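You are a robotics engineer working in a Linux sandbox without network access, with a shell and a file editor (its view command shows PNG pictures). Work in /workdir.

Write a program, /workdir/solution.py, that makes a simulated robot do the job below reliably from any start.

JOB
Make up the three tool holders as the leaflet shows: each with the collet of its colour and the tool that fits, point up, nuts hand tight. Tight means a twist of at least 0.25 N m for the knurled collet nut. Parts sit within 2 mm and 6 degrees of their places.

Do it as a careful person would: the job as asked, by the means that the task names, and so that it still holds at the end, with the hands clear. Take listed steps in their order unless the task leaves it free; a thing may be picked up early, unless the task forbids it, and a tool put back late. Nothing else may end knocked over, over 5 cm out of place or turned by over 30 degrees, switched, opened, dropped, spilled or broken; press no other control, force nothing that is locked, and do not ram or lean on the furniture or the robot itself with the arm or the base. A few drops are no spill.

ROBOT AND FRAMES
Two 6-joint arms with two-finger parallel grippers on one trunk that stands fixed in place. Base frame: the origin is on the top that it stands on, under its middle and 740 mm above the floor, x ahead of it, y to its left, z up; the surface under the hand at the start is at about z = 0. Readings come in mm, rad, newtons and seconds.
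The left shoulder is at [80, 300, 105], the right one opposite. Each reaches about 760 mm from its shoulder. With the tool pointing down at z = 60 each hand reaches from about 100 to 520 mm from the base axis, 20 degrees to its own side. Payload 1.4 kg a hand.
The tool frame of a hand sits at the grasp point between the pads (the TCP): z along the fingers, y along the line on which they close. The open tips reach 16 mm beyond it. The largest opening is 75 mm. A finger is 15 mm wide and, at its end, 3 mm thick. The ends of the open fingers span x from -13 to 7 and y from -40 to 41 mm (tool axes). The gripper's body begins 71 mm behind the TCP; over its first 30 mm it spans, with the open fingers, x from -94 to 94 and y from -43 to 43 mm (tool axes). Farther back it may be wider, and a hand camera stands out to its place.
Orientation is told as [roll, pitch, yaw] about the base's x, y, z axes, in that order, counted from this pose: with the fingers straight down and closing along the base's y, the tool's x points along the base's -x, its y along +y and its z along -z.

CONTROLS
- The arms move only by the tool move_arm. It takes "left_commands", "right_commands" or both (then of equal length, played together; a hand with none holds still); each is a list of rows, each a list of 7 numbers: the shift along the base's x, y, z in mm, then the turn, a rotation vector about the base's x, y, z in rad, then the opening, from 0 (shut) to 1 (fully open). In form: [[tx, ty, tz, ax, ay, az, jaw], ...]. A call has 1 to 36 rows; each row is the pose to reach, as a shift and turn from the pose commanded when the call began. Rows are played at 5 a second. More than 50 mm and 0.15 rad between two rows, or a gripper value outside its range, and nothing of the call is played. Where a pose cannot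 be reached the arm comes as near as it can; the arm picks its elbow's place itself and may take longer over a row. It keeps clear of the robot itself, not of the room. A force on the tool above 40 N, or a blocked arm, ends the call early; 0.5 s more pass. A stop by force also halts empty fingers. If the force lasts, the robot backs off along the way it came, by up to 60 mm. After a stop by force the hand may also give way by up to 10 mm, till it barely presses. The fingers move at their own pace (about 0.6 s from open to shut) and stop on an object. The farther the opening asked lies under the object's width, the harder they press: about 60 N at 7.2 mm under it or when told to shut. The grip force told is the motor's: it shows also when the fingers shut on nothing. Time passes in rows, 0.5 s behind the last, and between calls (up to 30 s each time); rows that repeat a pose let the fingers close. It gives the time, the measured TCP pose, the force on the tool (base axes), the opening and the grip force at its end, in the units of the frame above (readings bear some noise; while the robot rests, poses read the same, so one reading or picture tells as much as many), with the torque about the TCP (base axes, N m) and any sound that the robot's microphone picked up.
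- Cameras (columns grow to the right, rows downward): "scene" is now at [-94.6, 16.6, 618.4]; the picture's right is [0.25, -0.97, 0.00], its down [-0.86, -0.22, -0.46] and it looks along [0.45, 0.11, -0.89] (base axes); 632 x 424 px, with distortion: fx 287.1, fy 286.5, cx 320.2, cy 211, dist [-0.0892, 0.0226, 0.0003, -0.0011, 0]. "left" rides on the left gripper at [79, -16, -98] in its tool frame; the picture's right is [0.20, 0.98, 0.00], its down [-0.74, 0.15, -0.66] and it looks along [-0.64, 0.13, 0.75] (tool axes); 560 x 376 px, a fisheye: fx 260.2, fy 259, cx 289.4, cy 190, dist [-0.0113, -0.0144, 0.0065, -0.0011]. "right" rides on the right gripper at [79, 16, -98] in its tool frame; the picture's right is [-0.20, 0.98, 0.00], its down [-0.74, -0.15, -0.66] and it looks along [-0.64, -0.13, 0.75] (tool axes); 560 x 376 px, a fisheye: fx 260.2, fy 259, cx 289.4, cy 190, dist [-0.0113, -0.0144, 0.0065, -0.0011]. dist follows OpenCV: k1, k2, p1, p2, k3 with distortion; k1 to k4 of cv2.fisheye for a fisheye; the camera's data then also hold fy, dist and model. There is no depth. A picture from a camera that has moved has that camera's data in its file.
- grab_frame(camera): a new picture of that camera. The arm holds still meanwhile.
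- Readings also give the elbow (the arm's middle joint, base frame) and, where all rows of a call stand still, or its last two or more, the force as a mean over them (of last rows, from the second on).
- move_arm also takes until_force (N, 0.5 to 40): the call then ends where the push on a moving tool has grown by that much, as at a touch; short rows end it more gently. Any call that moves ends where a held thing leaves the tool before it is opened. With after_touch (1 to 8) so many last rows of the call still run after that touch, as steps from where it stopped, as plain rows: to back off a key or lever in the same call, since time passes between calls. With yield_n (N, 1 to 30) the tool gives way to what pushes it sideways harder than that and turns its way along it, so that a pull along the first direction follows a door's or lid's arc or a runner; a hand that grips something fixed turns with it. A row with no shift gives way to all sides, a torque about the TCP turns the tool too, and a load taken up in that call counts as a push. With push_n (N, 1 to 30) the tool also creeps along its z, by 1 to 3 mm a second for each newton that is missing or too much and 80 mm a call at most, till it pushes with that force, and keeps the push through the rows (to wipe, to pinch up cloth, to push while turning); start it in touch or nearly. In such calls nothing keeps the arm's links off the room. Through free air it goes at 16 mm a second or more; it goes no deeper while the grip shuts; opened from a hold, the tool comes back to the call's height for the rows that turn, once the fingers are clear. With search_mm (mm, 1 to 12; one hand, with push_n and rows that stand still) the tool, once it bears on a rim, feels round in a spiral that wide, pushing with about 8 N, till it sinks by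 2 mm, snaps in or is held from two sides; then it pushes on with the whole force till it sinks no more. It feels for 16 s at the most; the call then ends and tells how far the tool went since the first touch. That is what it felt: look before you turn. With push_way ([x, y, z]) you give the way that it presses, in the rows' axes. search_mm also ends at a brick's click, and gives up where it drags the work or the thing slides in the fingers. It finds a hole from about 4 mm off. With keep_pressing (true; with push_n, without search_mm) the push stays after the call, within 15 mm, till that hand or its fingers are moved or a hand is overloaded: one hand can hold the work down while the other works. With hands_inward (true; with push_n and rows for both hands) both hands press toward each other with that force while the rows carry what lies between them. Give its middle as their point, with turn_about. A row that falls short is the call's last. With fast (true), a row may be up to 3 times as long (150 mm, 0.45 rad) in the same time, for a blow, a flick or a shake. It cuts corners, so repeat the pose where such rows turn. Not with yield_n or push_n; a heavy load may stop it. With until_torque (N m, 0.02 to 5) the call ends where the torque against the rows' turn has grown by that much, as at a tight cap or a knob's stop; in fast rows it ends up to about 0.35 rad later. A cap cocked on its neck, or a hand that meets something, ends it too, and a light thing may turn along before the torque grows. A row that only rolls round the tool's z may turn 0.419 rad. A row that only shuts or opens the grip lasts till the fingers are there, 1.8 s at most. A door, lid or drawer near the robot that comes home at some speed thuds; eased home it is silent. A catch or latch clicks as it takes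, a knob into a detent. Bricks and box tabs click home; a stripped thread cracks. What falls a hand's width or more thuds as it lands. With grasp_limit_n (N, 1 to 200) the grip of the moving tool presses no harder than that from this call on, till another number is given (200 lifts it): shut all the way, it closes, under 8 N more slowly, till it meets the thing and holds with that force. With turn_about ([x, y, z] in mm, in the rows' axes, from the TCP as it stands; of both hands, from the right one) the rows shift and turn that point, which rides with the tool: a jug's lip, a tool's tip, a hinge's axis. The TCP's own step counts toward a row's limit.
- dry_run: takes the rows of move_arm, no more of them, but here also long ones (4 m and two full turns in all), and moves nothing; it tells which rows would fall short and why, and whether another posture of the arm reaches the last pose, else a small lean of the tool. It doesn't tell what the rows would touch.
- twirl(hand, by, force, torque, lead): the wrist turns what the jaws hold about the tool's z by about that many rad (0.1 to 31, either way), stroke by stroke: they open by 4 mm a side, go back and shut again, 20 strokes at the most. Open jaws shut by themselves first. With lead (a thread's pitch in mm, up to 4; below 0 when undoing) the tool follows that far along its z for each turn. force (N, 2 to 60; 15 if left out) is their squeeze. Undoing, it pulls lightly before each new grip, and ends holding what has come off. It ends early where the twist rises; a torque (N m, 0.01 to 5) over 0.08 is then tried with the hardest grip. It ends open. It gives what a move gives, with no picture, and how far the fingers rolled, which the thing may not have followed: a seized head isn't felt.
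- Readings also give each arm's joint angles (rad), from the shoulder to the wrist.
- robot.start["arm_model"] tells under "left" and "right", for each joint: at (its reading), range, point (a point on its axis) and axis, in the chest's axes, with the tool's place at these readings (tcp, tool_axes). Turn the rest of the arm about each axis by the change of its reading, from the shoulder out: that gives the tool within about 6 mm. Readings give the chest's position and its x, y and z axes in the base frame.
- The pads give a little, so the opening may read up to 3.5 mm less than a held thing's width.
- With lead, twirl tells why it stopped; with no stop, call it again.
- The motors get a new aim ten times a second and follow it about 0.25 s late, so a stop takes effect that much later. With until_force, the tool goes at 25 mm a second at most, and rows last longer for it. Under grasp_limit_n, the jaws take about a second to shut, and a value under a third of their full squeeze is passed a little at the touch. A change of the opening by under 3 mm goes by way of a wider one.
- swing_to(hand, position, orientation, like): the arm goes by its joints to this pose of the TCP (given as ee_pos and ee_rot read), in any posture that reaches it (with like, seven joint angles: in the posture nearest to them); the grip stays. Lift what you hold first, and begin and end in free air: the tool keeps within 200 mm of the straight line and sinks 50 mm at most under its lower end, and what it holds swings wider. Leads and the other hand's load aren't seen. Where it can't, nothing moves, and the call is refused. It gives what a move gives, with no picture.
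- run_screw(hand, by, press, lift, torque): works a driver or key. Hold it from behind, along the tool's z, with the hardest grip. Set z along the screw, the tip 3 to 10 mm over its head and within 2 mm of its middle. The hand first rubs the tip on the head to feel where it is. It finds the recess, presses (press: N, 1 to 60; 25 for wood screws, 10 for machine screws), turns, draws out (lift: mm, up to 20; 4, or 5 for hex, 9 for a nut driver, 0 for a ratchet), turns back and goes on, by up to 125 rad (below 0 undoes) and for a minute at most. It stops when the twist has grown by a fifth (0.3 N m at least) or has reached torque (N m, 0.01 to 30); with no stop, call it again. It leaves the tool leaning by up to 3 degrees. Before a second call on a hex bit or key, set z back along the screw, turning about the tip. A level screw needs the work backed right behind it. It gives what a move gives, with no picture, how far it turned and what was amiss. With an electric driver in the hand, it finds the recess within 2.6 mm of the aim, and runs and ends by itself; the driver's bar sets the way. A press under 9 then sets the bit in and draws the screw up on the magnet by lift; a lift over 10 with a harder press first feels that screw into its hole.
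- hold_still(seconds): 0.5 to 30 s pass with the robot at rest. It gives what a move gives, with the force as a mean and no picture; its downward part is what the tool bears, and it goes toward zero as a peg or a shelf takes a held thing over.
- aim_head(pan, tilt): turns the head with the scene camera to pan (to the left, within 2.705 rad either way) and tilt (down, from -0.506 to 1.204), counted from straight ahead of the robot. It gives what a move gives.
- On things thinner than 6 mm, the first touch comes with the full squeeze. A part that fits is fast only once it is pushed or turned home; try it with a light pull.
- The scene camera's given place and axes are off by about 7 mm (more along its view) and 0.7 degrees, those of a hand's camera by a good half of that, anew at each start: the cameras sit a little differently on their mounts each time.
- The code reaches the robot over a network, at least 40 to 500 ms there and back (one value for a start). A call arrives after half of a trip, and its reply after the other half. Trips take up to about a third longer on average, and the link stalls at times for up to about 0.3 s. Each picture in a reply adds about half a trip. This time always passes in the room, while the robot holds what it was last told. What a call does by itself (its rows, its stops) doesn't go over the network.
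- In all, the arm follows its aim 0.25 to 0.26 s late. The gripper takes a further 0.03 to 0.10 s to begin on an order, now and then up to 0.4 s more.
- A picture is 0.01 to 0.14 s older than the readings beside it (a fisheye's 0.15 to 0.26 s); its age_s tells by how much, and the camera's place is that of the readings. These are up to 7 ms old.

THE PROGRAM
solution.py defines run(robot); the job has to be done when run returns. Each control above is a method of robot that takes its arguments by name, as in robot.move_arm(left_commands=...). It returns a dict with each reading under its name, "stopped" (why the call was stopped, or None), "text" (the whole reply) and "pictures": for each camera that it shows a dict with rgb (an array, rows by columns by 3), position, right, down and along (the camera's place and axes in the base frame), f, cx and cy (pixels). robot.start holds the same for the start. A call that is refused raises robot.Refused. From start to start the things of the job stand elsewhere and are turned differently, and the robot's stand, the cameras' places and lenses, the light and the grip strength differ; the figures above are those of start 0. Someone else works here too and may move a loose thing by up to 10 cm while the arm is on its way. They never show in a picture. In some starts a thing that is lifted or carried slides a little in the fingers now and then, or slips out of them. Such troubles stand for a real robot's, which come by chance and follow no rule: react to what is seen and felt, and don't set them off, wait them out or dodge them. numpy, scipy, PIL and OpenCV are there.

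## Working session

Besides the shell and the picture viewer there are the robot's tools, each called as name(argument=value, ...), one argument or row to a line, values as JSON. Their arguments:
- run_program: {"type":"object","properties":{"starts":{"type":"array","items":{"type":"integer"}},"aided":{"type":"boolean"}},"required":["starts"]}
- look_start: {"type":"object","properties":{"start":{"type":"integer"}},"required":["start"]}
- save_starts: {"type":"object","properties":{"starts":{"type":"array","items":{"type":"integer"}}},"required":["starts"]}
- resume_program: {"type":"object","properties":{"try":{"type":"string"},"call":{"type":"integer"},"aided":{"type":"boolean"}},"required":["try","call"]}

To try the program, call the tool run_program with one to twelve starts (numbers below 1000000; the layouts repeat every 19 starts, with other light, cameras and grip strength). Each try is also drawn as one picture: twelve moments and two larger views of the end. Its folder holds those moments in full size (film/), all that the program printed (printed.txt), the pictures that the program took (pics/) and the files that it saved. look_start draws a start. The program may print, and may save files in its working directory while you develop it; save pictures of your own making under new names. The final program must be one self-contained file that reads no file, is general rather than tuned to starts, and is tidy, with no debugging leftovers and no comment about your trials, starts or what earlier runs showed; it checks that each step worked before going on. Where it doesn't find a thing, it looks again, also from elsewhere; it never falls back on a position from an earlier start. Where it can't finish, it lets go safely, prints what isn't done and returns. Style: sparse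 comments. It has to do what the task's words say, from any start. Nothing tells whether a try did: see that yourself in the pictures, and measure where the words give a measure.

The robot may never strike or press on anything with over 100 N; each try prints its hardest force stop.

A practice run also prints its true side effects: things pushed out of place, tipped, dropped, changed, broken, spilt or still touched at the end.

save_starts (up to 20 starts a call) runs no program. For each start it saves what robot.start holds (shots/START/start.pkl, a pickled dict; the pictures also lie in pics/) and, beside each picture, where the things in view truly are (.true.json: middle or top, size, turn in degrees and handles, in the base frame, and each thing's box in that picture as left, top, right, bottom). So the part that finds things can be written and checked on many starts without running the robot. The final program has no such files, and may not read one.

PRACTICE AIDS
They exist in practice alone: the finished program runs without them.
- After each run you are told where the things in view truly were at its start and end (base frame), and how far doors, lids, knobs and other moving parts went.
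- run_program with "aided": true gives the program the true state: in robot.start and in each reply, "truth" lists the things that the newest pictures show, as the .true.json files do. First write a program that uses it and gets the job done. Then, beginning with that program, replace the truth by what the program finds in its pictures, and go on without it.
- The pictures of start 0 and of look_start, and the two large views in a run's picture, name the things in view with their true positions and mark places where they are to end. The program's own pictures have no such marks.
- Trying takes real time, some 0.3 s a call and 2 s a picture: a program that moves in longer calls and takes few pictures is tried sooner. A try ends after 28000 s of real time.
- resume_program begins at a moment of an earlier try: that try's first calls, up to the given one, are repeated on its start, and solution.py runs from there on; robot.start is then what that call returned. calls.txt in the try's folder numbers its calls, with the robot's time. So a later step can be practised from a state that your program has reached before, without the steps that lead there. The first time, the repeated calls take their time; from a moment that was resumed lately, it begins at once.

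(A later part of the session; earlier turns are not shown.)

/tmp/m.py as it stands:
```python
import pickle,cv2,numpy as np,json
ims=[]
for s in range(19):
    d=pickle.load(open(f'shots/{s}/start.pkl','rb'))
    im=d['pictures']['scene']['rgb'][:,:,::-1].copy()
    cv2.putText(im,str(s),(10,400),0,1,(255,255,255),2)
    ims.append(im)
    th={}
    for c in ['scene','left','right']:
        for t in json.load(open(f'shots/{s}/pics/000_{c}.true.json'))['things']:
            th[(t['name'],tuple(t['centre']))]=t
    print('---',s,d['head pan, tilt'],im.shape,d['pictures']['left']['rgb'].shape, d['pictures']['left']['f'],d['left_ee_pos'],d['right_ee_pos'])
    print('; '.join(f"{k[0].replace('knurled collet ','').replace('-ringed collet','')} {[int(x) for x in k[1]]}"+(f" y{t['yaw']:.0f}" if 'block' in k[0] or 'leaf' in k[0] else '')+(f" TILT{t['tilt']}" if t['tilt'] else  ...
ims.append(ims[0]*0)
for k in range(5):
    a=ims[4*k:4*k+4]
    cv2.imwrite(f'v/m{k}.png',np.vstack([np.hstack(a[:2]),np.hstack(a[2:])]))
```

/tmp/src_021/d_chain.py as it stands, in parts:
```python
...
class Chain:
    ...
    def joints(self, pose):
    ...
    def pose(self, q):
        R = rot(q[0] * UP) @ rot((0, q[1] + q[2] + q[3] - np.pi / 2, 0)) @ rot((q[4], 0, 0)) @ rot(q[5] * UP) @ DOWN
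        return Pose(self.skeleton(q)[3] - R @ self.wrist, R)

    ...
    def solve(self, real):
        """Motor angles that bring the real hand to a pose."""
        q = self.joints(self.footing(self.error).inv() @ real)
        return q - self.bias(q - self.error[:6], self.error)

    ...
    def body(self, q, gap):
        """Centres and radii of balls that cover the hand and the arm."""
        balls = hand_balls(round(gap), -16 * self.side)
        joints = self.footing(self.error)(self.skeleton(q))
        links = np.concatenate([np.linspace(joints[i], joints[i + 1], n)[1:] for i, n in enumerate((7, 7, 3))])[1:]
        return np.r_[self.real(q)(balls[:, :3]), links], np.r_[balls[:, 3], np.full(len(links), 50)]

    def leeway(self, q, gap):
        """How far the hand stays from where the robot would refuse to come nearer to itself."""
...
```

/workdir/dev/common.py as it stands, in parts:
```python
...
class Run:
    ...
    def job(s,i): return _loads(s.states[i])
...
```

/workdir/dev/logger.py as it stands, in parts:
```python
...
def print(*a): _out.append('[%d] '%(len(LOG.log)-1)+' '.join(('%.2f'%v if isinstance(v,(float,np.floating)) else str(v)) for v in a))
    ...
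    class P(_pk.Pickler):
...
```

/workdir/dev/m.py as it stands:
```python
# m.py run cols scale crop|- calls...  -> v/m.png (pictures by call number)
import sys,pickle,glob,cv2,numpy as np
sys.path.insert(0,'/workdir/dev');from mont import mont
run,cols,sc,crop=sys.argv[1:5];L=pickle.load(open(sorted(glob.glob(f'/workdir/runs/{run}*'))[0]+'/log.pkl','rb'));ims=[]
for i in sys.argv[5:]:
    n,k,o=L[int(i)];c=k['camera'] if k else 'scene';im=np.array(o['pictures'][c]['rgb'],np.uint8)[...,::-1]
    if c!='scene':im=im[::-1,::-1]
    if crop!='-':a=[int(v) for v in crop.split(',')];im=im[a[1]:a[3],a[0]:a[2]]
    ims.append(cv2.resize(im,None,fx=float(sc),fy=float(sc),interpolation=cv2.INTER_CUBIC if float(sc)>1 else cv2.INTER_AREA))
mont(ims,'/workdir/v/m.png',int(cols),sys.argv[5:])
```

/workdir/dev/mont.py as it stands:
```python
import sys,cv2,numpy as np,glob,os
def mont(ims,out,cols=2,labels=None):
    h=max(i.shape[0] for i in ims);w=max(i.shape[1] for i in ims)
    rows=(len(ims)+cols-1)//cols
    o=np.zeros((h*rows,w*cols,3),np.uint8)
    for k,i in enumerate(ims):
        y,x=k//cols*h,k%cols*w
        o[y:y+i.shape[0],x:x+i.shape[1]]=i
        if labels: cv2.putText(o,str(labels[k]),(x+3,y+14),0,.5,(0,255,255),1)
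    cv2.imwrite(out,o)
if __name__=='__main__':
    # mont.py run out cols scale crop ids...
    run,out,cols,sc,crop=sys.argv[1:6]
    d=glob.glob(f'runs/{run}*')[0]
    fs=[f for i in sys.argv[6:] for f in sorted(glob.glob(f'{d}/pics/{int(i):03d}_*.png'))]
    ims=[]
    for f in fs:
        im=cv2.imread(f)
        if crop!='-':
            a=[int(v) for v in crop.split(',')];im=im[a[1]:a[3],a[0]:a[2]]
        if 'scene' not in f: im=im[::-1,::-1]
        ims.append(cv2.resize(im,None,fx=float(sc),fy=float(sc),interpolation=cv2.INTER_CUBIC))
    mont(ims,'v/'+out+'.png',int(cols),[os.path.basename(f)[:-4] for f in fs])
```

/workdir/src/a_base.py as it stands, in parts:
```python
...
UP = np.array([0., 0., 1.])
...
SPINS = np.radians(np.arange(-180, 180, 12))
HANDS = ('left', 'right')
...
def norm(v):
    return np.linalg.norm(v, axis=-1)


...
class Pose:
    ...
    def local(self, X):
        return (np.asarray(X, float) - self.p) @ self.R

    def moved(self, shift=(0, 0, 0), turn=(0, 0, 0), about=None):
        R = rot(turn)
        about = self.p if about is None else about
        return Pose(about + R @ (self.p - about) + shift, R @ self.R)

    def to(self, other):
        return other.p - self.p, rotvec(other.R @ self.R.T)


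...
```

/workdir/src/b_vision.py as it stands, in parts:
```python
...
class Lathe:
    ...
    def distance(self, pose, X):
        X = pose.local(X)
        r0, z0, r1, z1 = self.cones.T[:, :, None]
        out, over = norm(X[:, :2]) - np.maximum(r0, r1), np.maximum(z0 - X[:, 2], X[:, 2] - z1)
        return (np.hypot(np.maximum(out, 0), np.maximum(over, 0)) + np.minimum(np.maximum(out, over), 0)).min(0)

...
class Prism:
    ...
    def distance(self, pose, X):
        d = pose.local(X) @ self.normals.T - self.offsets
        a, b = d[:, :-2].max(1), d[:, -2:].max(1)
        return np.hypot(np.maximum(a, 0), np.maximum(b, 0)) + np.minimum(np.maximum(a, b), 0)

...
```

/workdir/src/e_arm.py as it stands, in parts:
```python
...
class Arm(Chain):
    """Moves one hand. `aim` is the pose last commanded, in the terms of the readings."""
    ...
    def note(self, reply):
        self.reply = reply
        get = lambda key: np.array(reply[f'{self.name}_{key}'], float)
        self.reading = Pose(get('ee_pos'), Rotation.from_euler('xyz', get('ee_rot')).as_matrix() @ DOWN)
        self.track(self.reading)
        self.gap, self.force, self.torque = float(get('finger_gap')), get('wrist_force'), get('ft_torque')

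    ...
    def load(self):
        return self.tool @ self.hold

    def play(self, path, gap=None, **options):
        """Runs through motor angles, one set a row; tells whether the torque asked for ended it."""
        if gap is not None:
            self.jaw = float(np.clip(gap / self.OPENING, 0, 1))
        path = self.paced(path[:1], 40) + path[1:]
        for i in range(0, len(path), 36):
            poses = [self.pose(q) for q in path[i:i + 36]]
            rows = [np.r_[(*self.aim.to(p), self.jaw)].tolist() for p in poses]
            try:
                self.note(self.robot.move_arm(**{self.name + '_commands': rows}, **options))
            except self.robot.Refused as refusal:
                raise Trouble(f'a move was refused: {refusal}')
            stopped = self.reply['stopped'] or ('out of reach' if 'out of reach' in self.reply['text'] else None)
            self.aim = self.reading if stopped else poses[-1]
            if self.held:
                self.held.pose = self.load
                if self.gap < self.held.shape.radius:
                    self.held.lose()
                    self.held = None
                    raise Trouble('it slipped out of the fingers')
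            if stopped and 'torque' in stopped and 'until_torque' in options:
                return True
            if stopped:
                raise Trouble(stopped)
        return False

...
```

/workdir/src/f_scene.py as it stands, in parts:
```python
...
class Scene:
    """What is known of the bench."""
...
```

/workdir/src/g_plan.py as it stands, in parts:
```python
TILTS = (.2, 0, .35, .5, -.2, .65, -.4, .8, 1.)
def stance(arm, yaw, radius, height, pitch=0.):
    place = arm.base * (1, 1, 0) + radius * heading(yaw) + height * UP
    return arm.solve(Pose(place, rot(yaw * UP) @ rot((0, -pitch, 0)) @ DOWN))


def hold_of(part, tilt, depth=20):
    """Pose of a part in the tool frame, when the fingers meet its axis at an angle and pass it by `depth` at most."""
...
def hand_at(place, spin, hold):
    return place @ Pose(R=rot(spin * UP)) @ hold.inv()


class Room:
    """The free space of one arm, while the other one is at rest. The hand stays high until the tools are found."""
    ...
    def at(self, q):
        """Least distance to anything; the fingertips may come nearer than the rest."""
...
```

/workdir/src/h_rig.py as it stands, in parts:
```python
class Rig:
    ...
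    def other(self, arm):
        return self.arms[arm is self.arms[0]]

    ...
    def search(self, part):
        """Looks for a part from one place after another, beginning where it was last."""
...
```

```bash
cd /workdir; dev/p 022_start0 30 70 "sank|glance"; echo; grep -E "PLAN|TROUBLE|check|ring" runs/022_start0/log.txt | sed -n 8,60p | sed 's/ for the / /;s/ holder / /' | cut -c1-150
```

```text
[30] look 0.63 444 [-0.3 -0.1 -0.1] [ 0.1  0.  -0.1]
[30] measure collet red 0.63 [ 0.61  0.17 -0.15] err [ 0.5 -0.2 -0.1] true [178, 63, 17] tilt 0
[32] look 0.68 579 [-0.2 -1.1 -0.5] [0.1 0.  0.1]
[32] regard 0.66 [ 0.04 -0.1   0.03]  err [ 0.6 -1.  -0.2] true [179, 63, 62] tilt 0
[33] DROP collet red 0 [188.64  58.72  46.44]
[34] TROUBLE collet red it slipped out of the fingers
[35] PLAN collet red 0.64 left 0.94 0.00 [227.72  59.55   9.7 ] None
[37] look 0.81 568 [-0.8  1.3 -0.4] [ 0.3 -0.2  0.2]
[37] TROUBLE collet red it stands elsewhere
[38] PLAN collet red 0.01 left 0.20 -1.05 [187.98  58.5    0.07] None
[40] look 0.68 546 [ 0.4 -0.7 -0.1] [ 0.1 -0.   0.1]
[43] look 0.65 458 [ 0.1 -0.6  0.1] [ 0.  -0.1 -0. ]
[43] measure collet red 0.64 [-0.36  0.57 -0.17] err [ 0.1  0.4 -0.2] true [179, 62, 17] tilt 0
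[46] look 0.64 449 [ 0.2 -0.3 -0. ] [ 0. -0. -0.]
[46] measure collet red 0.60 [ 0.25  0.25 -0.2 ] err [ 0.3 -0.4 -0.2] true [179, 63, 17] tilt 0
[48] look 0.68 576 [ 0.1 -0.8 -0.6] [ 0.1 -0.  -0. ]
[48] regard 0.61 [ 0.04 -0.03  0.03]  err [ 0.7 -0.6 -0.3] true [179, 63, 61] tilt 0
[50] look 0.79 1011 [ 0.1 -0.2 -0.2] [ 0.  -0.  -0.1]
[50] regard 0.59 [-0.08 -0.12 -0.06]  err [0.1 0.  0. ] true [309, 200, 132] tilt 1
[53] look 0.78 1035 [ 0.4  0.4 -0.2] [0.  0.  0.1]
[53] regard 0.54 [ 0.07 -0.11  0.06]  err [ 0.2 -0.3 -0.2] true [310, 201, 120] tilt 0
[53] hover (0, 0, 0) [  0.2    0.74 102.79] [2.4 0.4 0.1]
[62] look 0.78 931 [ 0.1 -0.  -0.1] [-0.  -0.1 -0.1]
[62] check collet red 0.70 0.95 [ 0.   -0.01 -0.49] err [-0.  -0.  -0.5] true [310, 200, 94] tilt 0
[63] PLAN collet yellow 0.04 left 0.20 -0.42 [207.55 167.25   0.23] None
[65] look 0.67 368 [0.6 0.3 0.1] [-0.  -0.   0.2]
[68] look 0.61 208 [ 0.7  0.1 -0.1] [-0.   0.   0.1]
[68] measure collet yellow 0.62 [-0.01  0.25 -0.42] err [-0.   0.3 -0.4] true [199, 171, 17] tilt 0

[79] TROUBLE collet yellow it slipped out of the fingers
[80] PLAN collet yellow 3.06 left 1.99 0.00 [226.02 154.24   9.71] [193.88  84.04   9.5 ]
[101] PLAN collet yellow 0.44 left 0.94 0.00 [198.73  80.62   9.62] None
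[133] check collet yellow 0.72 0.91 [ 0.16  0.29 -0.12] err [ 0.2  0.3 -0.1] true [310, 100, 94] tilt 0
[134] PLAN collet blue 0.01 left 0.20 0.84 [216.36 445.42   0.38] None
[148] TROUBLE collet blue it slipped out of the fingers
[149] PLAN collet blue 0.06 left 0.20 0.63 [271.71 431.52  18.55] None
[178] check collet blue 0.71 0.92 [-0.02 -0.02 -0.2 ] err [-0.  -0.  -0.2] true [310, 0, 94] tilt 0
[179] PLAN tool red 1.02 right 0.80 0.21 [ 353.67 -230.61    4.61] None
[548] ring 0.99 1.00
[548] check tool red 0.07 0.00 [ 0.02 -0.    2.86] err [ 98.   89.  108.9] true [212, 111, 4] tilt 90
[550] ring 0.51 0.95
[550] check tool red 0.24 0.00 [-0.11 -0.   -0.01] err [ 97.9  89.  106. ] true [212, 111, 4] tilt 90
[552] ring 0.84 0.94
[552] check tool red 0.19 0.00 [ 0.02 -0.04  0.31] err [ 98.   88.9 106.3] true [212, 111, 4] tilt 90
[552] TROUBLE tool red it is not on the holder
[557] PLAN tool red 7.25 left 1.27 -3.14 [238.19  83.28   3.76] [ 256.5  -208.58    3.55]
[581] PLAN tool red 2.21 left 0.79 -3.14 [ 257.21 -209.03    3.55] None
[615] ring 0.00 0.92
[615] check tool red 0.40 0.38 [-0.03  0.07  0.12] err [-0.   0.1  0.1] true [310, 200, 110] tilt 0
[616] PLAN tool yellow 0.29 left 0.50 -0.63 [ 389.83 -126.03    4.59] None
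[663] ring 0.00 0.87
[663] check tool yellow 0.60 0.57 [0.12 0.22 0.01] err [ 0.2 -0.7  0. ] true [310, 101, 114] tilt 0
[664] PLAN tool blue 0.08 right 0.35 0.42 [ 371.63 -177.79    4.62] None
[678] TROUBLE tool blue it slipped out of the fingers
[747] TROUBLE tool blue the tool blue is nowhere to be seen
[748] PLAN nut 0.34 left 0.20 0.21 [194.5  234.27   0.08] None
[765] check nut 0.22 0.13 [-0.06  0.04 -4.94] err [ 85.9 -26.   90.1] true [224, 226, 11] tilt 0
[767] check nut 0.19 0.14 [-0.    0.04 -5.1 ] err [ 86.  -26.   89.9] true [224, 226, 11] tilt 0
[769] check nut 0.21 0.12 [-0.02 -0.04 -5.39] err [ 86.  -26.   89.6] true [224, 226, 11] tilt 0
[769] TROUBLE nut red it is not on the holder
[770] PLAN nut 0.80 left 0.50 0.42 [232.93 221.87   0.06] None
[798] check nut 0.68 0.82 [ 0.01  0.02 -0.26] err [ 0.   0.  -0.3] true [310, 200, 106] tilt 0
[799] PLAN nut 0.41 left 0.35 -1.26 [433.5   78.62   0.04] None
[815] TROUBLE nut yellow it slipped out of the fingers
[816] PLAN nut 1.08 right 0.50 1.68 [419.1   87.72   0.51] None
[868] check nut 0.75 0.94 [-0.15 -0.    0.01] err [-0.2 -0.   0. ] true [310, 100, 106] tilt 0
[937] TROUBLE tool blue the tool blue is nowhere to be seen
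```

```bash
cd /workdir && dev/p 022_start63 364 465 "sank|glance" | head -60; grep -h "PLAN nut" runs/01[78]_start{25,44}/log.txt runs/020_start63/log.txt
```

```text
[365] look 0.59 557 [-0.2  0.6 -0.1] [-0.1 -0.1  0.1]
[365] check nut 0.58 0.76 [ 0.03  0.1  -0.03] err [ 0.   0.1 -0. ] true [260, -150, 106] tilt 0
[366] TROUBLE nut yellow it is out of reach
[367] TROUBLE nut yellow it is out of reach
[368] TROUBLE nut yellow it is out of reach
[369] PLAN nut 4.62 left 1.87 -0.42 [ 133.2  -253.32   20.53] [335.     8.66  20.8 ]
[373] look 0.57 416 [ 2.6 -1.1  0.7] [-0.2  0.   0.3]
[373] TROUBLE nut yellow it is not where it was
[374] PLAN nut 0.23 right 0.35 -1.47 [  69.19 -580.42    0.34] None
[378] look 0.00 0 [0. 0. 0.] [0. 0. 0.]
[381] look 0.00 0 [0. 0. 0.] [0. 0. 0.]
[381] measure nut 0.63 [ 0.05  0.68 -0.85] err [-0.4  0.2 -0.8] true [74, -565, 11] tilt 0
[387] look 0.00 0 [0. 0. 0.] [0. 0. 0.]
[387] measure nut 0.60 [-0.03 -0.07 -0.41] err [-0.4  0.1 -0.4] true [74, -565, 11] tilt 0
[389] look 0.00 0 [0. 0. 0.] [0. 0. 0.]
[389] regard 0.59 [ 0.05 -0.01  0.06]  err [ 0.8 -0.8  0.5] true [75, -564, 53] tilt 0
[391]   > heard: thud
[391] DROP nut 2 [  64.36 -583.38   97.08]
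[392] TROUBLE nut yellow it slipped out of the fingers
[393] PLAN nut 0.51 left 0.91 0.00 [111.4  514.57  20.86] None
[396] look 0.00 0 [0. 0. 0.] [0. 0. 0.]
[396] TROUBLE nut yellow it is not where it was
[397] PLAN nut 0.32 right 0.35 -1.47 [  62.19 -587.88    0.06] None
[400] look 0.00 0 [0. 0. 0.] [0. 0. 0.]
[403] look 0.00 0 [0. 0. 0.] [0. 0. 0.]
[403] measure nut 0.64 [ 0.66  0.51 -0.61] err [-0.4 -0.5 -0.6] true [73, -578, 11] tilt 0
[406] look 0.00 0 [0. 0. 0.] [0. 0. 0.]
[406] measure nut 0.60 [ 2.26  0.48 -0.44] err [ 0.8 -0.  -0.4] true [74, -578, 11] tilt 0
[408] look 0.00 0 [0. 0. 0.] [0. 0. 0.]
[408] regard 0.60 [0.02 0.07 0.03]  err [ 0.9  0.  -0. ] true [76, -578, 55] tilt 0
[410] DROP nut 1 [  65.84 -592.19   75.7 ]
[411] TROUBLE nut yellow it slipped out of the fingers
[412] PLAN nut 5.13 left 2.12 -0.42 [ 136.27 -248.99   20.45] [335.     8.66  20.8 ]
[415] look 0.53 527 [ 1.8 -0.4  0.2] [-0.1  0.1  0.1]
[415] TROUBLE nut yellow it is not where it was
[416] PLAN nut 0.23 right 0.35 -1.47 [  74.6  -608.36    0.35] None
[419] look 0.00 0 [0. 0. 0.] [0. 0. 0.]
[422] look 0.00 0 [0. 0. 0.] [0. 0. 0.]
[422] measure nut 0.64 [-0.07  0.36 -0.5 ] err [-0.3 -0.4 -0.5] true [79, -592, 11] tilt 0
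[428] look 0.00 0 [0. 0. 0.] [0. 0. 0.]
[428] measure nut 0.61 [ 2.01  0.41 -0.4 ] err [ 0.7 -0.  -0.4] true [80, -592, 11] tilt 0
[430] look 0.00 0 [0. 0. 0.] [0. 0. 0.]
[430] regard 0.60 [0.04 0.   0.06]  err [1.4 0.3 0.3] true [83, -593, 54] tilt 0
[432] look 0.57 375 [ 0.2 -0.2 -0.3] [ 0.1 -0.  -0.1]
[432] regard 0.69 [ 0.02 -0.1   0.03]  err [-0.2  0.6  0.1] true [262, -352, 186] tilt 0
[437] look 0.61 633 [ 0.1 -0.5 -0.5] [0. 0. 0.]
[437] regard 0.62 [-0.05  0.01 -0.07]  err [ 0.  -0.4 -0.8] true [260, -350, 115] tilt 0
[437] hover (0, 0, 0) [  0.02  -0.38 103.25] [ 0.4 -0.5 -2.1]
[443] look 0.60 498 [-0.   0.1 -0.1] [ 0.1 -0.1  0.2]
[443] check nut 0.53 0.87 [ 0.19 -0.02 -0.38] err [ 0.2 -0.  -0.4] true [260, -350, 106] tilt 0
[444] TROUBLE nut yellow it is out of reach
[445] TROUBLE nut yellow it is out of reach
[446] TROUBLE nut yellow it is out of reach
[447] PLAN nut 4.90 right 1.57 2.72 [ 138.06 -246.99   20.37] [335.     8.66  20.8 ]
[450] look 0.57 578 [-0.   1.2 -1.6] [ 0.1  0.  -0.1]
[450] TROUBLE nut yellow it is not where it was
[454] PLAN nut 0.47 left 0.91 0.00 [133.99 511.17  20.72] None
[456] look 0.00 0 [0. 0. 0.] [0. 0. 0.]
[456] TROUBLE nut yellow it is not where it was
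[457] PLAN nut 2.47 left 2.53 -2.93 [ 25.43 559.72  22.19] [355.13  88.43  24.28]
[243] PLAN nut 0.25 right 0.20 0.21 [369.84 -79.25   0.26] None
[343] PLAN nut 4.11 right 0.20 1.47 [ 160.88 -256.03    0.02] [ 120. -100.    0.]
[349] PLAN nut 5.57 right 0.40 1.68 [ 160.81 -256.48   -1.08] None
[355] PLAN nut 7.46 right 0.20 1.47 [ 160.79 -256.53   -0.55] [ 120. -100.    0.]
[361] PLAN nut 8.82 right 0.40 1.68 [ 160.8  -256.47   -0.85] None
[367] PLAN nut 10.74 right 0.20 1.47 [ 160.79 -256.55   -0.7 ] [ 120. -100.    0.]
[369] PLAN nut 12.07 right 0.40 1.68 [ 160.79 -256.55   -0.7 ] None
[376] PLAN nut 14.04 right 0.20 1.47 [ 160.71 -256.62   -0.46] [ 120. -100.    0.]
[382] PLAN nut 15.35 right 0.40 1.68 [ 160.81 -256.43   -1.03] None
[388] PLAN nut 0.49 right 0.35 -1.47 [  73.15 -570.07   -0.37] None
[277] PLAN nut 0.42 right 0.35 0.21 [358.52 -86.97  -0.15] None
[384] PLAN nut 0.28 right 0.35 -1.47 [  64.18 -574.06    0.2 ] None
```

```bash
cd /workdir && dev/p 022_start0 179 290 "glance|\] look" | cut -c1-130 | head -70;  dev/p 022_start0 500 548 "glance|\] look" | cut -c1-130 | tail -22
```

```text
[179] PLAN tool red 1.02 right 0.80 0.21 [ 353.67 -230.61    4.61] None
[186] measure tool red 0.69 [-0.07  0.26  0.  ] err [ 2.1  0.6 -0.2] true [344, -225, 37] tilt 0
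[189] measure tool red 0.85 [-0.02  0.02  0.  ] err [ 1.4  1.3 -0.4] true [344, -226, 37] tilt 0
[191] regard 0.85 [ 0.03 -0.13  0.07]  err [ 1.2  0.5 -0.2] true [345, -227, 82] tilt 1
[192] DROP tool red 0 [ 355.51 -230.84   51.09]
[195] regard 0.05 [-0.03 -0.64 -0.02]  err [-2.5  2.5 22.5] true [315, 194, 149] tilt 7
[206] regard 0.26 [-0.04 -0.77 -0.02]  err [-3.2  0.5 20.4] true [314, 202, 144] tilt 7
[216] regard 0.34 [-0.04 -0.52 -0.01]  err [-2.9  0.9 20.6] true [314, 202, 144] tilt 6
[226] regard 0.34 [-0.02 -0.18 -0.  ]  err [-2.   0.6 20.9] true [314, 203, 144] tilt 5
[226] hover (0, 0, 0) [  2.38   4.39 131.87] [-0.2  1.5  7.9]
[227]   sank [  6.14  12.34 127.5 ] [-1.5 -4.2  3.7]
[228]   sank [  6.15  12.83 127.56] [ 0.2  2.9 10.2]
[239] regard 0.43 [-0.03 -0.38 -0.  ]  err [ 0.6  0.1 23.6] true [318, 209, 133] tilt 7
[249] regard 0.38 [-0.02 -0.15 -0.01]  err [-0.4 -1.  23.5] true [317, 211, 133] tilt 8
[259] regard 0.52 [0.11 1.76 0.04]  err [ 1.8  0.9 23.8] true [291, 198, 114] tilt 1
[259] hover (0, 0, 0) [-18.32  -1.88 104.86] [-2.7 -1.   0.6]
[260]   sank [-14.66  -2.71 105.5 ] [-4.  -0.5 -1.7]
[261]   sank [-14.86  -4.16  95.23] [-5.9 -2.8  1.6]
[262]   sank [-14.99  -5.5   87.4 ] [-5.1 -1.   4.3]
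[263]   sank [-14.72  -4.29  86.82] [-5.2 -1.1  5.5]
[274] regard 0.49 [-0.03 -0.59 -0.02]  err [-5.7  6.8 22.9] true [310, 182, 116] tilt 5
[284] regard 0.55 [-0.01 -0.2  -0.01]  err [ 1.5  4.5 24.4] true [307, 183, 113] tilt 7
[506] regard 0.53 [0.   0.05 0.  ]  err [ 6.9 10.6 21.7] true [305, 191, 125] tilt 20
[514] regard 0.52 [0.   0.07 0.01]  err [ 7.3 11.6 21.8] true [305, 190, 124] tilt 20
[522] regard 0.51 [-0.01 -0.08  0.  ]  err [ 6.9 11.2 22.1] true [303, 193, 125] tilt 20
[522] hover (3.8, 0, 0) [ -0.21   4.16 114.11] [-0.1  0.1 -0.2]
[523]   sank [ -1.91   0.27 112.36] [1.  2.6 2.2]
[523] touch [ 2.2   2.91 -1.66] 
[533] regard 0.60 [ 0.   0.1 -0. ]  err [ 9.  13.2 19.7] true [300, 183, 126] tilt 25
[540] regard 0.58 [0.02 0.1  0.03]  err [ 8.7 13.7 19.6] true [299, 183, 127] tilt 24
[540] hover (-3.8, 0, 0) [ -2.28  -3.21 113.57] [ 1.4  2.  -0.1]
[541]   sank [  0.27  -0.84 106.57] [1.7 2.9 1.2]
[542]   sank [-0.86 -1.01 94.58] [2.4 3.8 1.9]
[543]   sank [-0.32  0.05 87.63] [1.4 4.1 1.2]
[544]   sank [-1.22 -2.13 79.83] [2.1 5.3 2.4]
[548] ring 0.99 1.00
[548] check tool red 0.07 0.00 [ 0.02 -0.    2.86] err [ 98.   89.  108.9] true [212, 111, 4] tilt 90
```

```bash
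cd /workdir && cat > /tmp/a.py <<'E'
exec(open('dev/common.py').read())
R=Run('022_start63')
for call in (25,364):
  J=R.job(call);S=J.scene;part=min((p for p in S.nuts if p.pose),key=lambda p:norm(p.pose.p-(160,-255,0)));print(call,part.pose.p,S.fixture.p,[a.error[6:9] for a in J.arms])
  for a in J.arms:
    room=Room(S,a,58,[part])
    for t in TILTS+(-.6,):
        h=hold_of(part,t);o=[]
        for sp in SPINS:
            qs=[a.solve(hand_at(part.level,sp,h).moved(z*UP)) for z in (0,40)]
            sl=min(map(a.slack,qs))
            if sl>0:o.append((min(min(map(room.at,qs)),sl*100),round(sp,1),round(sl,2),[round(room.at(q)) for q in qs],[round(a.leeway(q,58)) for q in qs],qs[0].round(1)))
        if o:print(a.name,t,*max(o,key=lambda x:x[0])[1:])
E
python3 /tmp/a.py; python3 dev/m.py 022_start63 2 1 - 366 373
```

```text
25 [ 150.61 -263.87   -0.07] [ 250.45 -258.77    0.  ] [array([ 2.86, -7.14,  0.58]), array([-0.4 , -7.57, -3.25])]
left 0.5 -1.3 0.1 [-16, -20] [-7, 4] [-1.4  0.9  0.7 -0.6  0.1  0.2]
left 0.65 -2.1 0.18 [-11, -21] [10, 18] [-1.3  0.9  0.8 -0.7 -0.4 -0.6]
left -0.4 2.7 0.01 [-60, -74] [-36, -35] [-1.6  1.1  0.5 -0.2  0.4 -2. ]
left 0.8 -2.1 0.32 [-9, -5] [13, 18] [-1.3  0.8  1.  -0.9 -0.5 -0.6]
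left 1.0 -2.5 0.14 [-97, -29] [22, 23] [-1.2  1.   0.7 -0.6 -1.  -1.1]
left -0.6 0.6 0.06 [-32, -21] [20, 20] [-1.2  1.1  0.6 -0.3 -0.6  1.9]
right 0.2 -0.2 0.38 [-4, -1] [-4, -1] [ 0.4 -0.7  2.4 -0.3 -0.1 -0.6]
right 0 1.5 0.34 [-2, -6] [-2, -6] [ 0.7 -0.5  2.4 -0.3  0.   0.8]
right 0.35 0.0 0.32 [-9, -7] [-9, -7] [ 0.6 -0.9  2.5 -0.3 -0.2 -0.5]
right 0.5 1.9 0.13 [-16, -16] [-16, -16] [ 0.  -0.6  2.4 -0.1  0.5  1.9]
right -0.2 1.5 0.32 [-3, 1] [-3, 1] [ 0.9 -0.3  2.3 -0.3 -0.1  0.6]
right 0.65 -0.8 0.01 [-19, -21] [-19, -21] [ 1.1 -0.5  2.4 -0.1 -0.6 -2.1]
right -0.4 1.5 0.28 [-1, 9] [-1, 9] [ 1.  -0.1  2.3 -0.3 -0.2  0.5]
right 0.8 -0.4 0.03 [-29, -31] [-29, -31] [ 1.5 -0.6  2.5 -0.  -0.7 -2. ]
right -0.6 1.5 0.23 [-2, 7] [-2, 11] [ 1.   0.1  2.2 -0.2 -0.2  0.4]
364 [ 150.85 -264.13   -0.13] [ 250.45 -258.77    0.  ] [array([ 4.47, -6.  ,  0.75]), array([ 0.01, -8.42, -1.19])]
left 0.5 -1.3 0.09 [-16, -18] [-7, 5] [-1.4  0.9  0.7 -0.6  0.1  0.2]
left 0.65 -2.1 0.17 [-11, -20] [10, 18] [-1.3  0.9  0.8 -0.7 -0.4 -0.6]
left 0.8 -2.1 0.32 [-9, -5] [13, 18] [-1.3  0.8  1.  -0.9 -0.5 -0.6]
left 1.0 -2.5 0.14 [-97, -29] [23, 23] [-1.2  1.   0.7 -0.6 -0.9 -1.1]
left -0.6 0.6 0.06 [-38, -22] [20, 20] [-1.2  1.1  0.6 -0.3 -0.6  1.9]
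right 0.2 -0.2 0.38 [-3, -1] [-3, -1] [ 0.4 -0.7  2.4 -0.3 -0.1 -0.6]
right 0 1.5 0.34 [0, -5] [0, -5] [ 0.7 -0.5  2.4 -0.3  0.   0.8]
right 0.35 0.0 0.32 [-9, -7] [-9, -7] [ 0.6 -0.9  2.5 -0.3 -0.2 -0.5]
right 0.5 1.9 0.13 [-14, -14] [-14, -14] [ 0.  -0.6  2.4 -0.1  0.5  1.9]
right -0.2 1.5 0.32 [-2, 3] [-2, 3] [ 0.9 -0.3  2.3 -0.3 -0.1  0.6]
right 0.65 -0.8 0.02 [-18, -20] [-18, -20] [ 1.1 -0.5  2.4 -0.1 -0.6 -2. ]
right -0.4 1.5 0.28 [0, 7] [0, 10] [ 1.  -0.1  2.3 -0.3 -0.2  0.5]
right 0.8 1.3 0.05 [-28, -30] [-28, -30] [-0.6 -0.7  2.5 -0.   0.8  2. ]
right -0.6 1.5 0.24 [-2, 7] [-1, 12] [ 1.   0.1  2.2 -0.2 -0.2  0.4]
```

View /workdir/v/m.png

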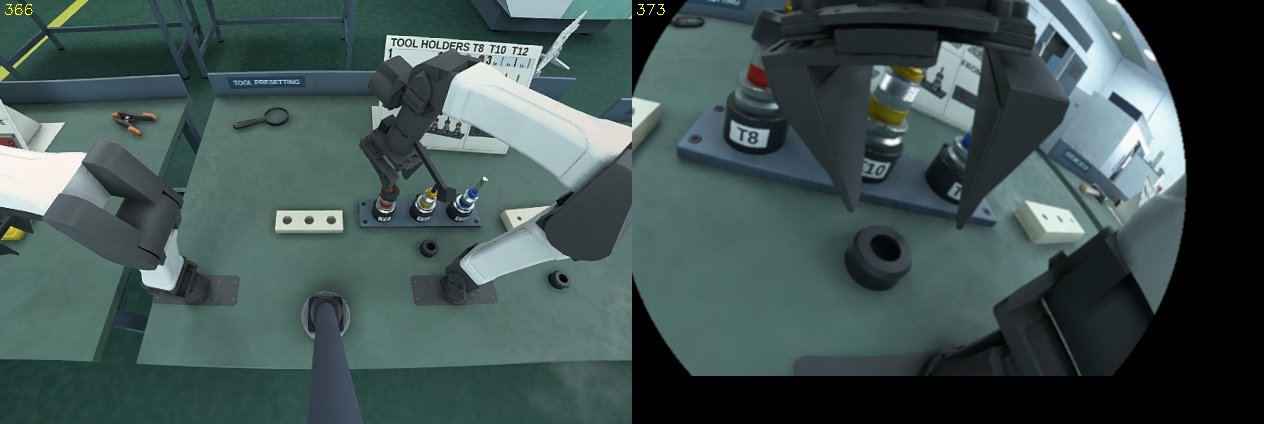

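```bash
cd /workdir && dev/p 022_start6 446 470 "sank|glance" | cut -c1-220; python3 - <<'E'
import pickle
L=pickle.load(open('/workdir/runs/022_start6/log.pkl','rb'))
for i in (338,342,451,453):print([l for l in L[i][2]['text'].split('\n') if 'reach' in l or 'joint angles' in l])
E
cat > /tmp/a.py <<'E'
exec(open('dev/common.py').read())
for run in ('022_start63','022_start6'):
  R=Run(run)
  J=R.job(364 if '63' in run else 446);S=J.scene;part=min((p for p in S.nuts if p.pose),key=lambda p:norm(p.pose.p-(160,-255,0)))
  a,b=J.arms;b.rest=stance(b,1.5*b.side,340,230,.55);print(part.pose.p,b.rest)
  room=Room(S,a,52,[part])
  for t in (.42,.5,.58,.65,.72,.8):
        h=hold_of(part,t);o=[]
        for sp in SPINS:
            qs=[a.solve(hand_at(part.level,sp,h).moved(z*UP)) for z in (0,40)]
            sl=min(map(a.slack,qs))
            if sl>0:
                X,r=np.concatenate([np.c_[a.body(q,52)] for q in qs]).T[:3].T,np.concatenate([a.body(q,52)[1] for q in qs])
                d=sorted([(round((t_.shape.distance(t_.pose,X)-r).min()),t_.name) for t_ in room.things]+[(round((norm(X[:,None]-room.other[0])-r[:,None]-room.other[1]).min()),'other'),(round(min(a.leeway(q,52) for q in qs)),'lee')])[:4]
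                o.append((d[0][0],round(sp,1),round(sl,2),round(min(map(room.at,qs))),d))
        if o:print(a.name,t,*max(o,key=lambda x:x[0])[1:])
E
python3 /tmp/a.py
```

```text
[447] look 0.73 645 [ 0.6 -0.4 -0.2] [-0.1 -0.1 -0.1]
[447] check nut 0.68 0.77 [-0.13  0.13 -0.18] err [-0.1  0.1 -0.2] true [260, -150, 106] tilt 0
[448] TROUBLE nut yellow it is out of reach
[449] PLAN nut 4.81 left 2.12 -0.42 [ 143.91 -235.89   20.41] [355.     8.66  20.8 ]
[451]   > left hand out of reach, approached as far as the arm can: row 31 (row 31: the arm would meet the other arm; short by 27.0 mm and 0.052 rad)
[451] TROUBLE nut yellow out of reach
[452] PLAN nut 6.76 left 2.12 -0.42 [ 143.91 -235.89   20.41] [355.     8.66  20.8 ]
[453]   > left hand out of reach, approached as far as the arm can: row 1 (row 1: the arm would meet the other arm; short by 35.0 mm and 0.07 rad)
[453] TROUBLE nut yellow out of reach
[454] PLAN nut 8.76 left 2.12 -0.42 [ 143.91 -235.89   20.41] [355.     8.66  20.8 ]
[456] look 0.60 548 [ 1.4 -0.7  0.1] [-0.   0.1 -0. ]
[456] TROUBLE nut yellow it stands elsewhere
[457] TROUBLE nut yellow it is out of reach
[458] TROUBLE nut yellow it is out of reach
[459] TROUBLE nut yellow it is out of reach
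[460] TROUBLE nut yellow it is out of reach
[465] look 0.71 549 [ 0.4 -0.  -0.2] [-0.1 -0.1  0.1]
[468] look 0.42 388 [0. 0. 0.] [0. 0. 0.]
['left_joint angles: [-1.491, -0.435, 0.0, 1.772, 1.206, 1.58, -0.007]', 'right_joint angles: [1.754, -0.176, 0.0, 2.276, 1.169, 1.756, -1.496]', "right hand out of reach, approached as far as the arm can: row 6 (row 6: the arm would meet the robot's body; short by 7.0 mm and 0.157 rad)"]
['left_joint angles: [1.752, -0.14, 0.0, 1.326, 1.154, 2.288, 1.295]', "left hand out of reach, approached as far as the arm can: row 35 (row 35: the arm would meet the robot's body; short by 9.0 mm and 0.017 rad)", 'right_joint angles: [-1.566, -0.382, 0.0, 1.745, 1.19, 1.538, -0.075]']
['left_joint angles: [1.405, 0.412, 0.0, 1.431, 0.562, 1.677, 0.73]', 'left hand out of reach, approached as far as the arm can: row 31 (row 31: the arm would meet the other arm; short by 27.0 mm and 0.052 rad)', 'right_joint angles: [-1.571, -0.363, 0.0, 1.731, 1.199, 1.536, -0.075]']
['left_joint angles: [1.405, 0.415, 0.0, 1.426, 0.562, 1.679, 0.731]', 'left hand out of reach, approached as far as the arm can: row 1 (row 1: the arm would meet the other arm; short by 35.0 mm and 0.07 rad)', 'right_joint angles: [-1.571, -0.365, 0.0, 1.728, 1.199, 1.536, -0.075]']
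[ 150.85 -264.13   -0.13] [-1.48 -0.05  1.24 -0.22 -0.01  0.01]
left 0.5 -1.3 0.09 -13 [(-7, 'arm'), (-4, 'lee'), (8, 'other'), (16, 'arm plate')]
left 0.58 -1.3 0.22 -13 [(-7, 'arm'), (-3, 'lee'), (7, 'other'), (16, 'arm plate')]
left 0.65 -2.1 0.17 -9 [(-1, 'arm'), (-1, 'red holder'), (7, 'nut'), (11, 'lee')]
left 0.72 -1.9 0.32 -7 [(1, 'arm'), (9, 'lee'), (10, 'plate'), (16, 'yellow holder')]
left 0.8 -1.9 0.39 0 [(9, 'arm'), (10, 'plate'), (12, 'lee'), (15, 'yellow holder')]
[ 161.42 -248.48    0.21] [-1.54  0.    1.19 -0.22  0.01  0.05]
left 0.5 -1.3 0.09 -10 [(-4, 'lee'), (8, 'arm'), (9, 'other'), (24, 'arm plate')]
left 0.58 -2.1 0.06 -3 [(3, 'red holder'), (6, 'lee'), (6, 'nut'), (10, 'arm')]
left 0.65 -1.9 0.24 -1 [(5, 'lee'), (12, 'arm'), (16, 'plate'), (18, 'other')]
left 0.72 -1.9 0.31 4 [(9, 'lee'), (9, 'plate'), (16, 'yellow holder'), (19, 'arm')]
left 0.8 -1.9 0.38 4 [(9, 'plate'), (12, 'lee'), (15, 'yellow holder'), (24, 'red holder')]
```

```bash
cd /workdir && grep -l "meet the" runs/0{17,18,19,20,21,22}*/log.txt | tr '\n' ' '; cat > /tmp/a.py <<'E'
exec(open('dev/common.py').read())
class Flutes:pass
import re,subprocess
for d in subprocess.getoutput('grep -l "meet the" runs/01[789]*/log.txt runs/02*/log.txt').split():
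  try:R=Run(d.split('/')[1])
  except Exception as e:continue
  last=None
  for i,(n,k,o) in enumerate(R.L):
    m=re.search(r'(\w+) hand out of reach.*meet (.*?); short by ([\d.]+) mm and ([\d.]+)',o.get('text',''))
    if not m:continue
    st=R.L[0][2]
    class F:start=st
    arms=[Arm(F,h) for h in HANDS]
    for a in arms:a.note(o);a.error[:]=0
    a=arms[m[1]=='right'];b=arms[m[1]!='right'];q=a.joints(a.reading)
    X,r=a.body(q,a.gap);Y,s=b.body(b.joints(b.reading),b.gap);D=norm(X[:,None]-Y)-r[:,None]-s;i0,j0=np.unravel_index(D.argmin(),D.shape)
    S=Scene(arms);dp=[(t.shape.distance(t.pose,X)-r) for t in S.fixed[:2]]
    print(d[5:16],i,m[1],m[2][4:11],m[3],m[4],'rows',len(k[m[1]+'_commands']),re.search(r'can: (.*?) \(',o['text'])[1],'lee',round(a.leeway(q,a.gap)),'other',round(D.min()),*((a.reading.local(X[i0]).round(),Y[j0].round()) if 'other' in m[2] else ()),'post',[round(x.min()) for x in dp],a.reading.local(X[np.minimum(*dp).argmin()]).round(),a.reading.p.round())
E
python3 /tmp/a.py | awk 'NR<400' | grep -E "^02|other a" | cut -c1-200
```

```text
runs/017_start2/log.txt runs/017_start25/log.txt runs/017_start28/log.txt runs/017_start7/log.txt runs/022_start6/log.txt 022_start6/ 338 right robot's 7.0 0.157 rows 11 row 6 lee 69 other 203 post [57, 47] [ -84.    0. -166.] [  99. -106.   66.]
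022_start6/ 342 left robot's 9.0 0.017 rows 36 row 35 lee 199 other 100 post [241, 53] [  80.  -16. -100.] [ 74. -51. 347.]
022_start6/ 451 left other a 27.0 0.052 rows 33 row 31 lee 47 other 23 [-16. -39. -48.] [  60. -273.  228.] post [128, 112] [  80.  -16. -100.] [ 134. -211.  137.]
022_start6/ 453 left other a 35.0 0.07 rows 3 row 1 lee 47 other 22 [-15. -39. -48.] [  60. -273.  228.] post [129, 113] [  80.  -16. -100.] [ 135. -213.  138.]
022_start6/ 478 left robot's 12.0 0.017 rows 4 row 1 lee 47 other 72 post [41, 16] [  23.  -67. -240.] [  83. -120.   54.]
022_start6/ 574 right robot's 8.0 0.052 rows 35 row 34 lee 7 other 269 post [105, 118] [  80.   16. -100.] [ 144. -229.   73.]
```

```bash
cd /workdir && cat > /tmp/a.py <<'E'
exec(open('dev/common.py').read())
R=Run('022_start6')
for i in (335,336,337,338,339,340,341,342,343,344,345,450,451,453,455,477,478,479,480,481,574,575,576,577):
    n,k,o=R.L[i]
    if n!='move_arm':continue
    h=[x for x in HANDS if x+'_commands' in k][0];a=R.job(i-1).arms[HANDS.index(h)];rows=np.array(k[h+'_commands']);P=[a.aim.moved(r[:3],r[3:6]) for r in rows];a.note(o)
    d=[norm(p.p-a.reading.p)+100*norm(p.to(a.reading)[1]) for p in P]
    print(i,h,len(rows),'nearest row',np.argmin(d)+1,(a.reading.p-P[-1].p).round(1),(1000*(a.joints(P[-1])-a.joints(a.reading))).round(),o['stopped'],'reach' in o['text'],round(o['t']-R.L[i-1][2].get('t',0),1))
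print(R.L[451][2]['text'][:900])
E
python3 /tmp/a.py
```

```text
335 right 2 nearest row 1 [-0.1 -0.3  0.1] [-2. -0.  1. -2.  2.  3.] None False 1.3
336 right 6 nearest row 5 [ 0.2 -1.1 -4.4] [  3.  -9. -11.  11.  -1.   3.] None False 1.8
338 right 11 nearest row 5 [17.8 -6.8  9.1] [ 287.  166.   36.  -87. -291. -458.] None True 602.3
340 right 36 nearest row 36 [ 1.3 -3.8 -2.3] [ 13. -27.  13.  -6. -20. -24.] None False 614.8
341 right 7 nearest row 6 [ 2.7 -2.3 -2.2] [ -3. -13.   2.   1. -13.  -6.] None False 2.0
342 left 36 nearest row 35 [ 8.2 24.1 30.8] [-12. 106. -13.  14.   7.  74.] None True 8.2
344 left 25 nearest row 24 [0.9 1.7 4.2] [  6.  -2.  14.  -0.  -8. -14.] None False 635.9
345 right 35 nearest row 34 [-0.  -2.  -0.2] [  8.  36. -24.  22. -10. -25.] None False 8.0
450 right 21 nearest row 20 [ 1.4 -4.9 -2.8] [  5. -33.  16.  -6. -18.  -9.] None False 913.3
451 left 33 nearest row 30 [-7.2 43.7 53.6] [   3.  197.  -81. -107.   14.  133.] None True 7.0
453 left 3 nearest row 1 [-6.7 42.3 54.5] [   2.  194.  -75. -105.   15.  133.] None True 951.3
455 left 6 nearest row 5 [ 1.8  0.2 -1.3] [-3. -2. -0.  2. -1.  2.] None False 983.3
477 left 1 nearest row 1 [ 3.8 -0.3 -3.7] [-13.   7. -18.  25.  14.  12.] None False 0.9
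478 left 4 nearest row 1 [ 4.2  0.3 31. ] [ -15.   44.   63. -103.   19.   16.] None True 0.8
479 left 2 nearest row 1 [-0.1 -0.  -0. ] [ 0. -0.  0. -0.  0. -0.] None False 1.1
480 left 1 nearest row 1 [-0.2 -0.8 -5.8] [  1. -18.   4.   2.  -1.  -1.] None False 0.8
574 right 35 nearest row 33 [0.5 6.8 2.5] [ 19.  44.   9.  32. -29. -95.] None True 7.8
576 right 34 nearest row 33 [ 0.4 -1.6 -0.8] [-13.   9. -15.  20.  19.  12.] None False 1547.6
577 left 33 nearest row 32 [-1.6  1.6  0.9] [ -1.  -3.  16. -26.  11.   9.] None False 7.4
t: 920.3
left_ee_pos: [134.2, -211.2, 137.0]
left_ee_rot: [-0.485, -0.586, -0.484]
left_wrist_force: [0.5, 3.3, -1.4]
left_ft_torque: [0.07, 0.02, -0.01]
left_finger_gap: 51.3
left_gripper_force: 0.1
left_joint angles: [1.405, 0.412, 0.0, 1.431, 0.562, 1.677, 0.73]
left_elbow: [79.5, 174.3, 347.2]
left hand out of reach, approached as far as the arm can: row 31 (row 31: the arm would meet the other arm; short by 27.0 mm and 0.052 rad)
right_ee_pos: [62.8, -548.0, 234.3]
right_ee_rot: [-0.014, -0.576, -1.48]
right_wrist_force: [0.5, -0.1, -0.3]
right_ft_torque: [0.01, -0.01, 0.03]
right_finger_gap: 55.2
right_gripper_force: 0.0
right_joint angles: [-1.571, -0.363, 0.0, 1.731, 1.199, 1.536, -0.075]
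right_elbow: [59.8, -222.7, 350.9]
left joints allow a turn about the tool's z of: [0.0, -1.222]
chest position: [0.0, 0.0, 105.0]
chest axes: [[1.0, 0.0, 0.0], [0.0, 1.0, 0.0], [0.0, 0.0, 1.0]]
```

```bash
cd /workdir; ls; ls src dev; wc -l src/*; cat dev/build.sh; cat dev/final.py
```

```text
__pycache__
dev
pics
runs
shots
solution.py
src
start0
v
dev:
build.sh
cam.py
common.py
drops.py
ex1.py
ex2.py
ex3.py
ex4.py
ex_base.py
exlib.py
final.py
kin.py
logger.py
m.py
mont.py
p
posed.py
smoke.py
state.py
sub.py
t1.py
t10.py
t11.py
t12.py
t13.py
t2.py
t3.py
t4.py
t5.py
t6.py
t7.py
t8.py
t9.py
t_drop.py
t_drop2.py
t_plan.py
t_scene.py
tools.py
x_drop.py
x_slip.py

src:
a_base.py
b_vision.py
c_models.py
d_chain.py
e_arm.py
f_scene.py
g_plan.py
h_rig.py
i_job.py
   87 src/a_base.py
  329 src/b_vision.py
   93 src/c_models.py
  127 src/d_chain.py
  150 src/e_arm.py
  399 src/f_scene.py
  148 src/g_plan.py
  116 src/h_rig.py
  414 src/i_job.py
 1863 total
#!/bin/bash
cd /workdir; cat src/*.py dev/logger.py "$@" > solution.py; python3 -m py_compile solution.py
# builds the final, debug-free solution.py
import glob,re
s=''.join(open(f).read() for f in sorted(glob.glob('/workdir/src/*.py')))
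s='\n'.join(l for l in s.split('\n') if not l.endswith('#D'))
open('/workdir/solution.py','w').write(s)
for i,l in enumerate(s.split('\n')):
    if len(l)>120 or 'LOG' in l:print(i+1,len(l),l[:80])
```

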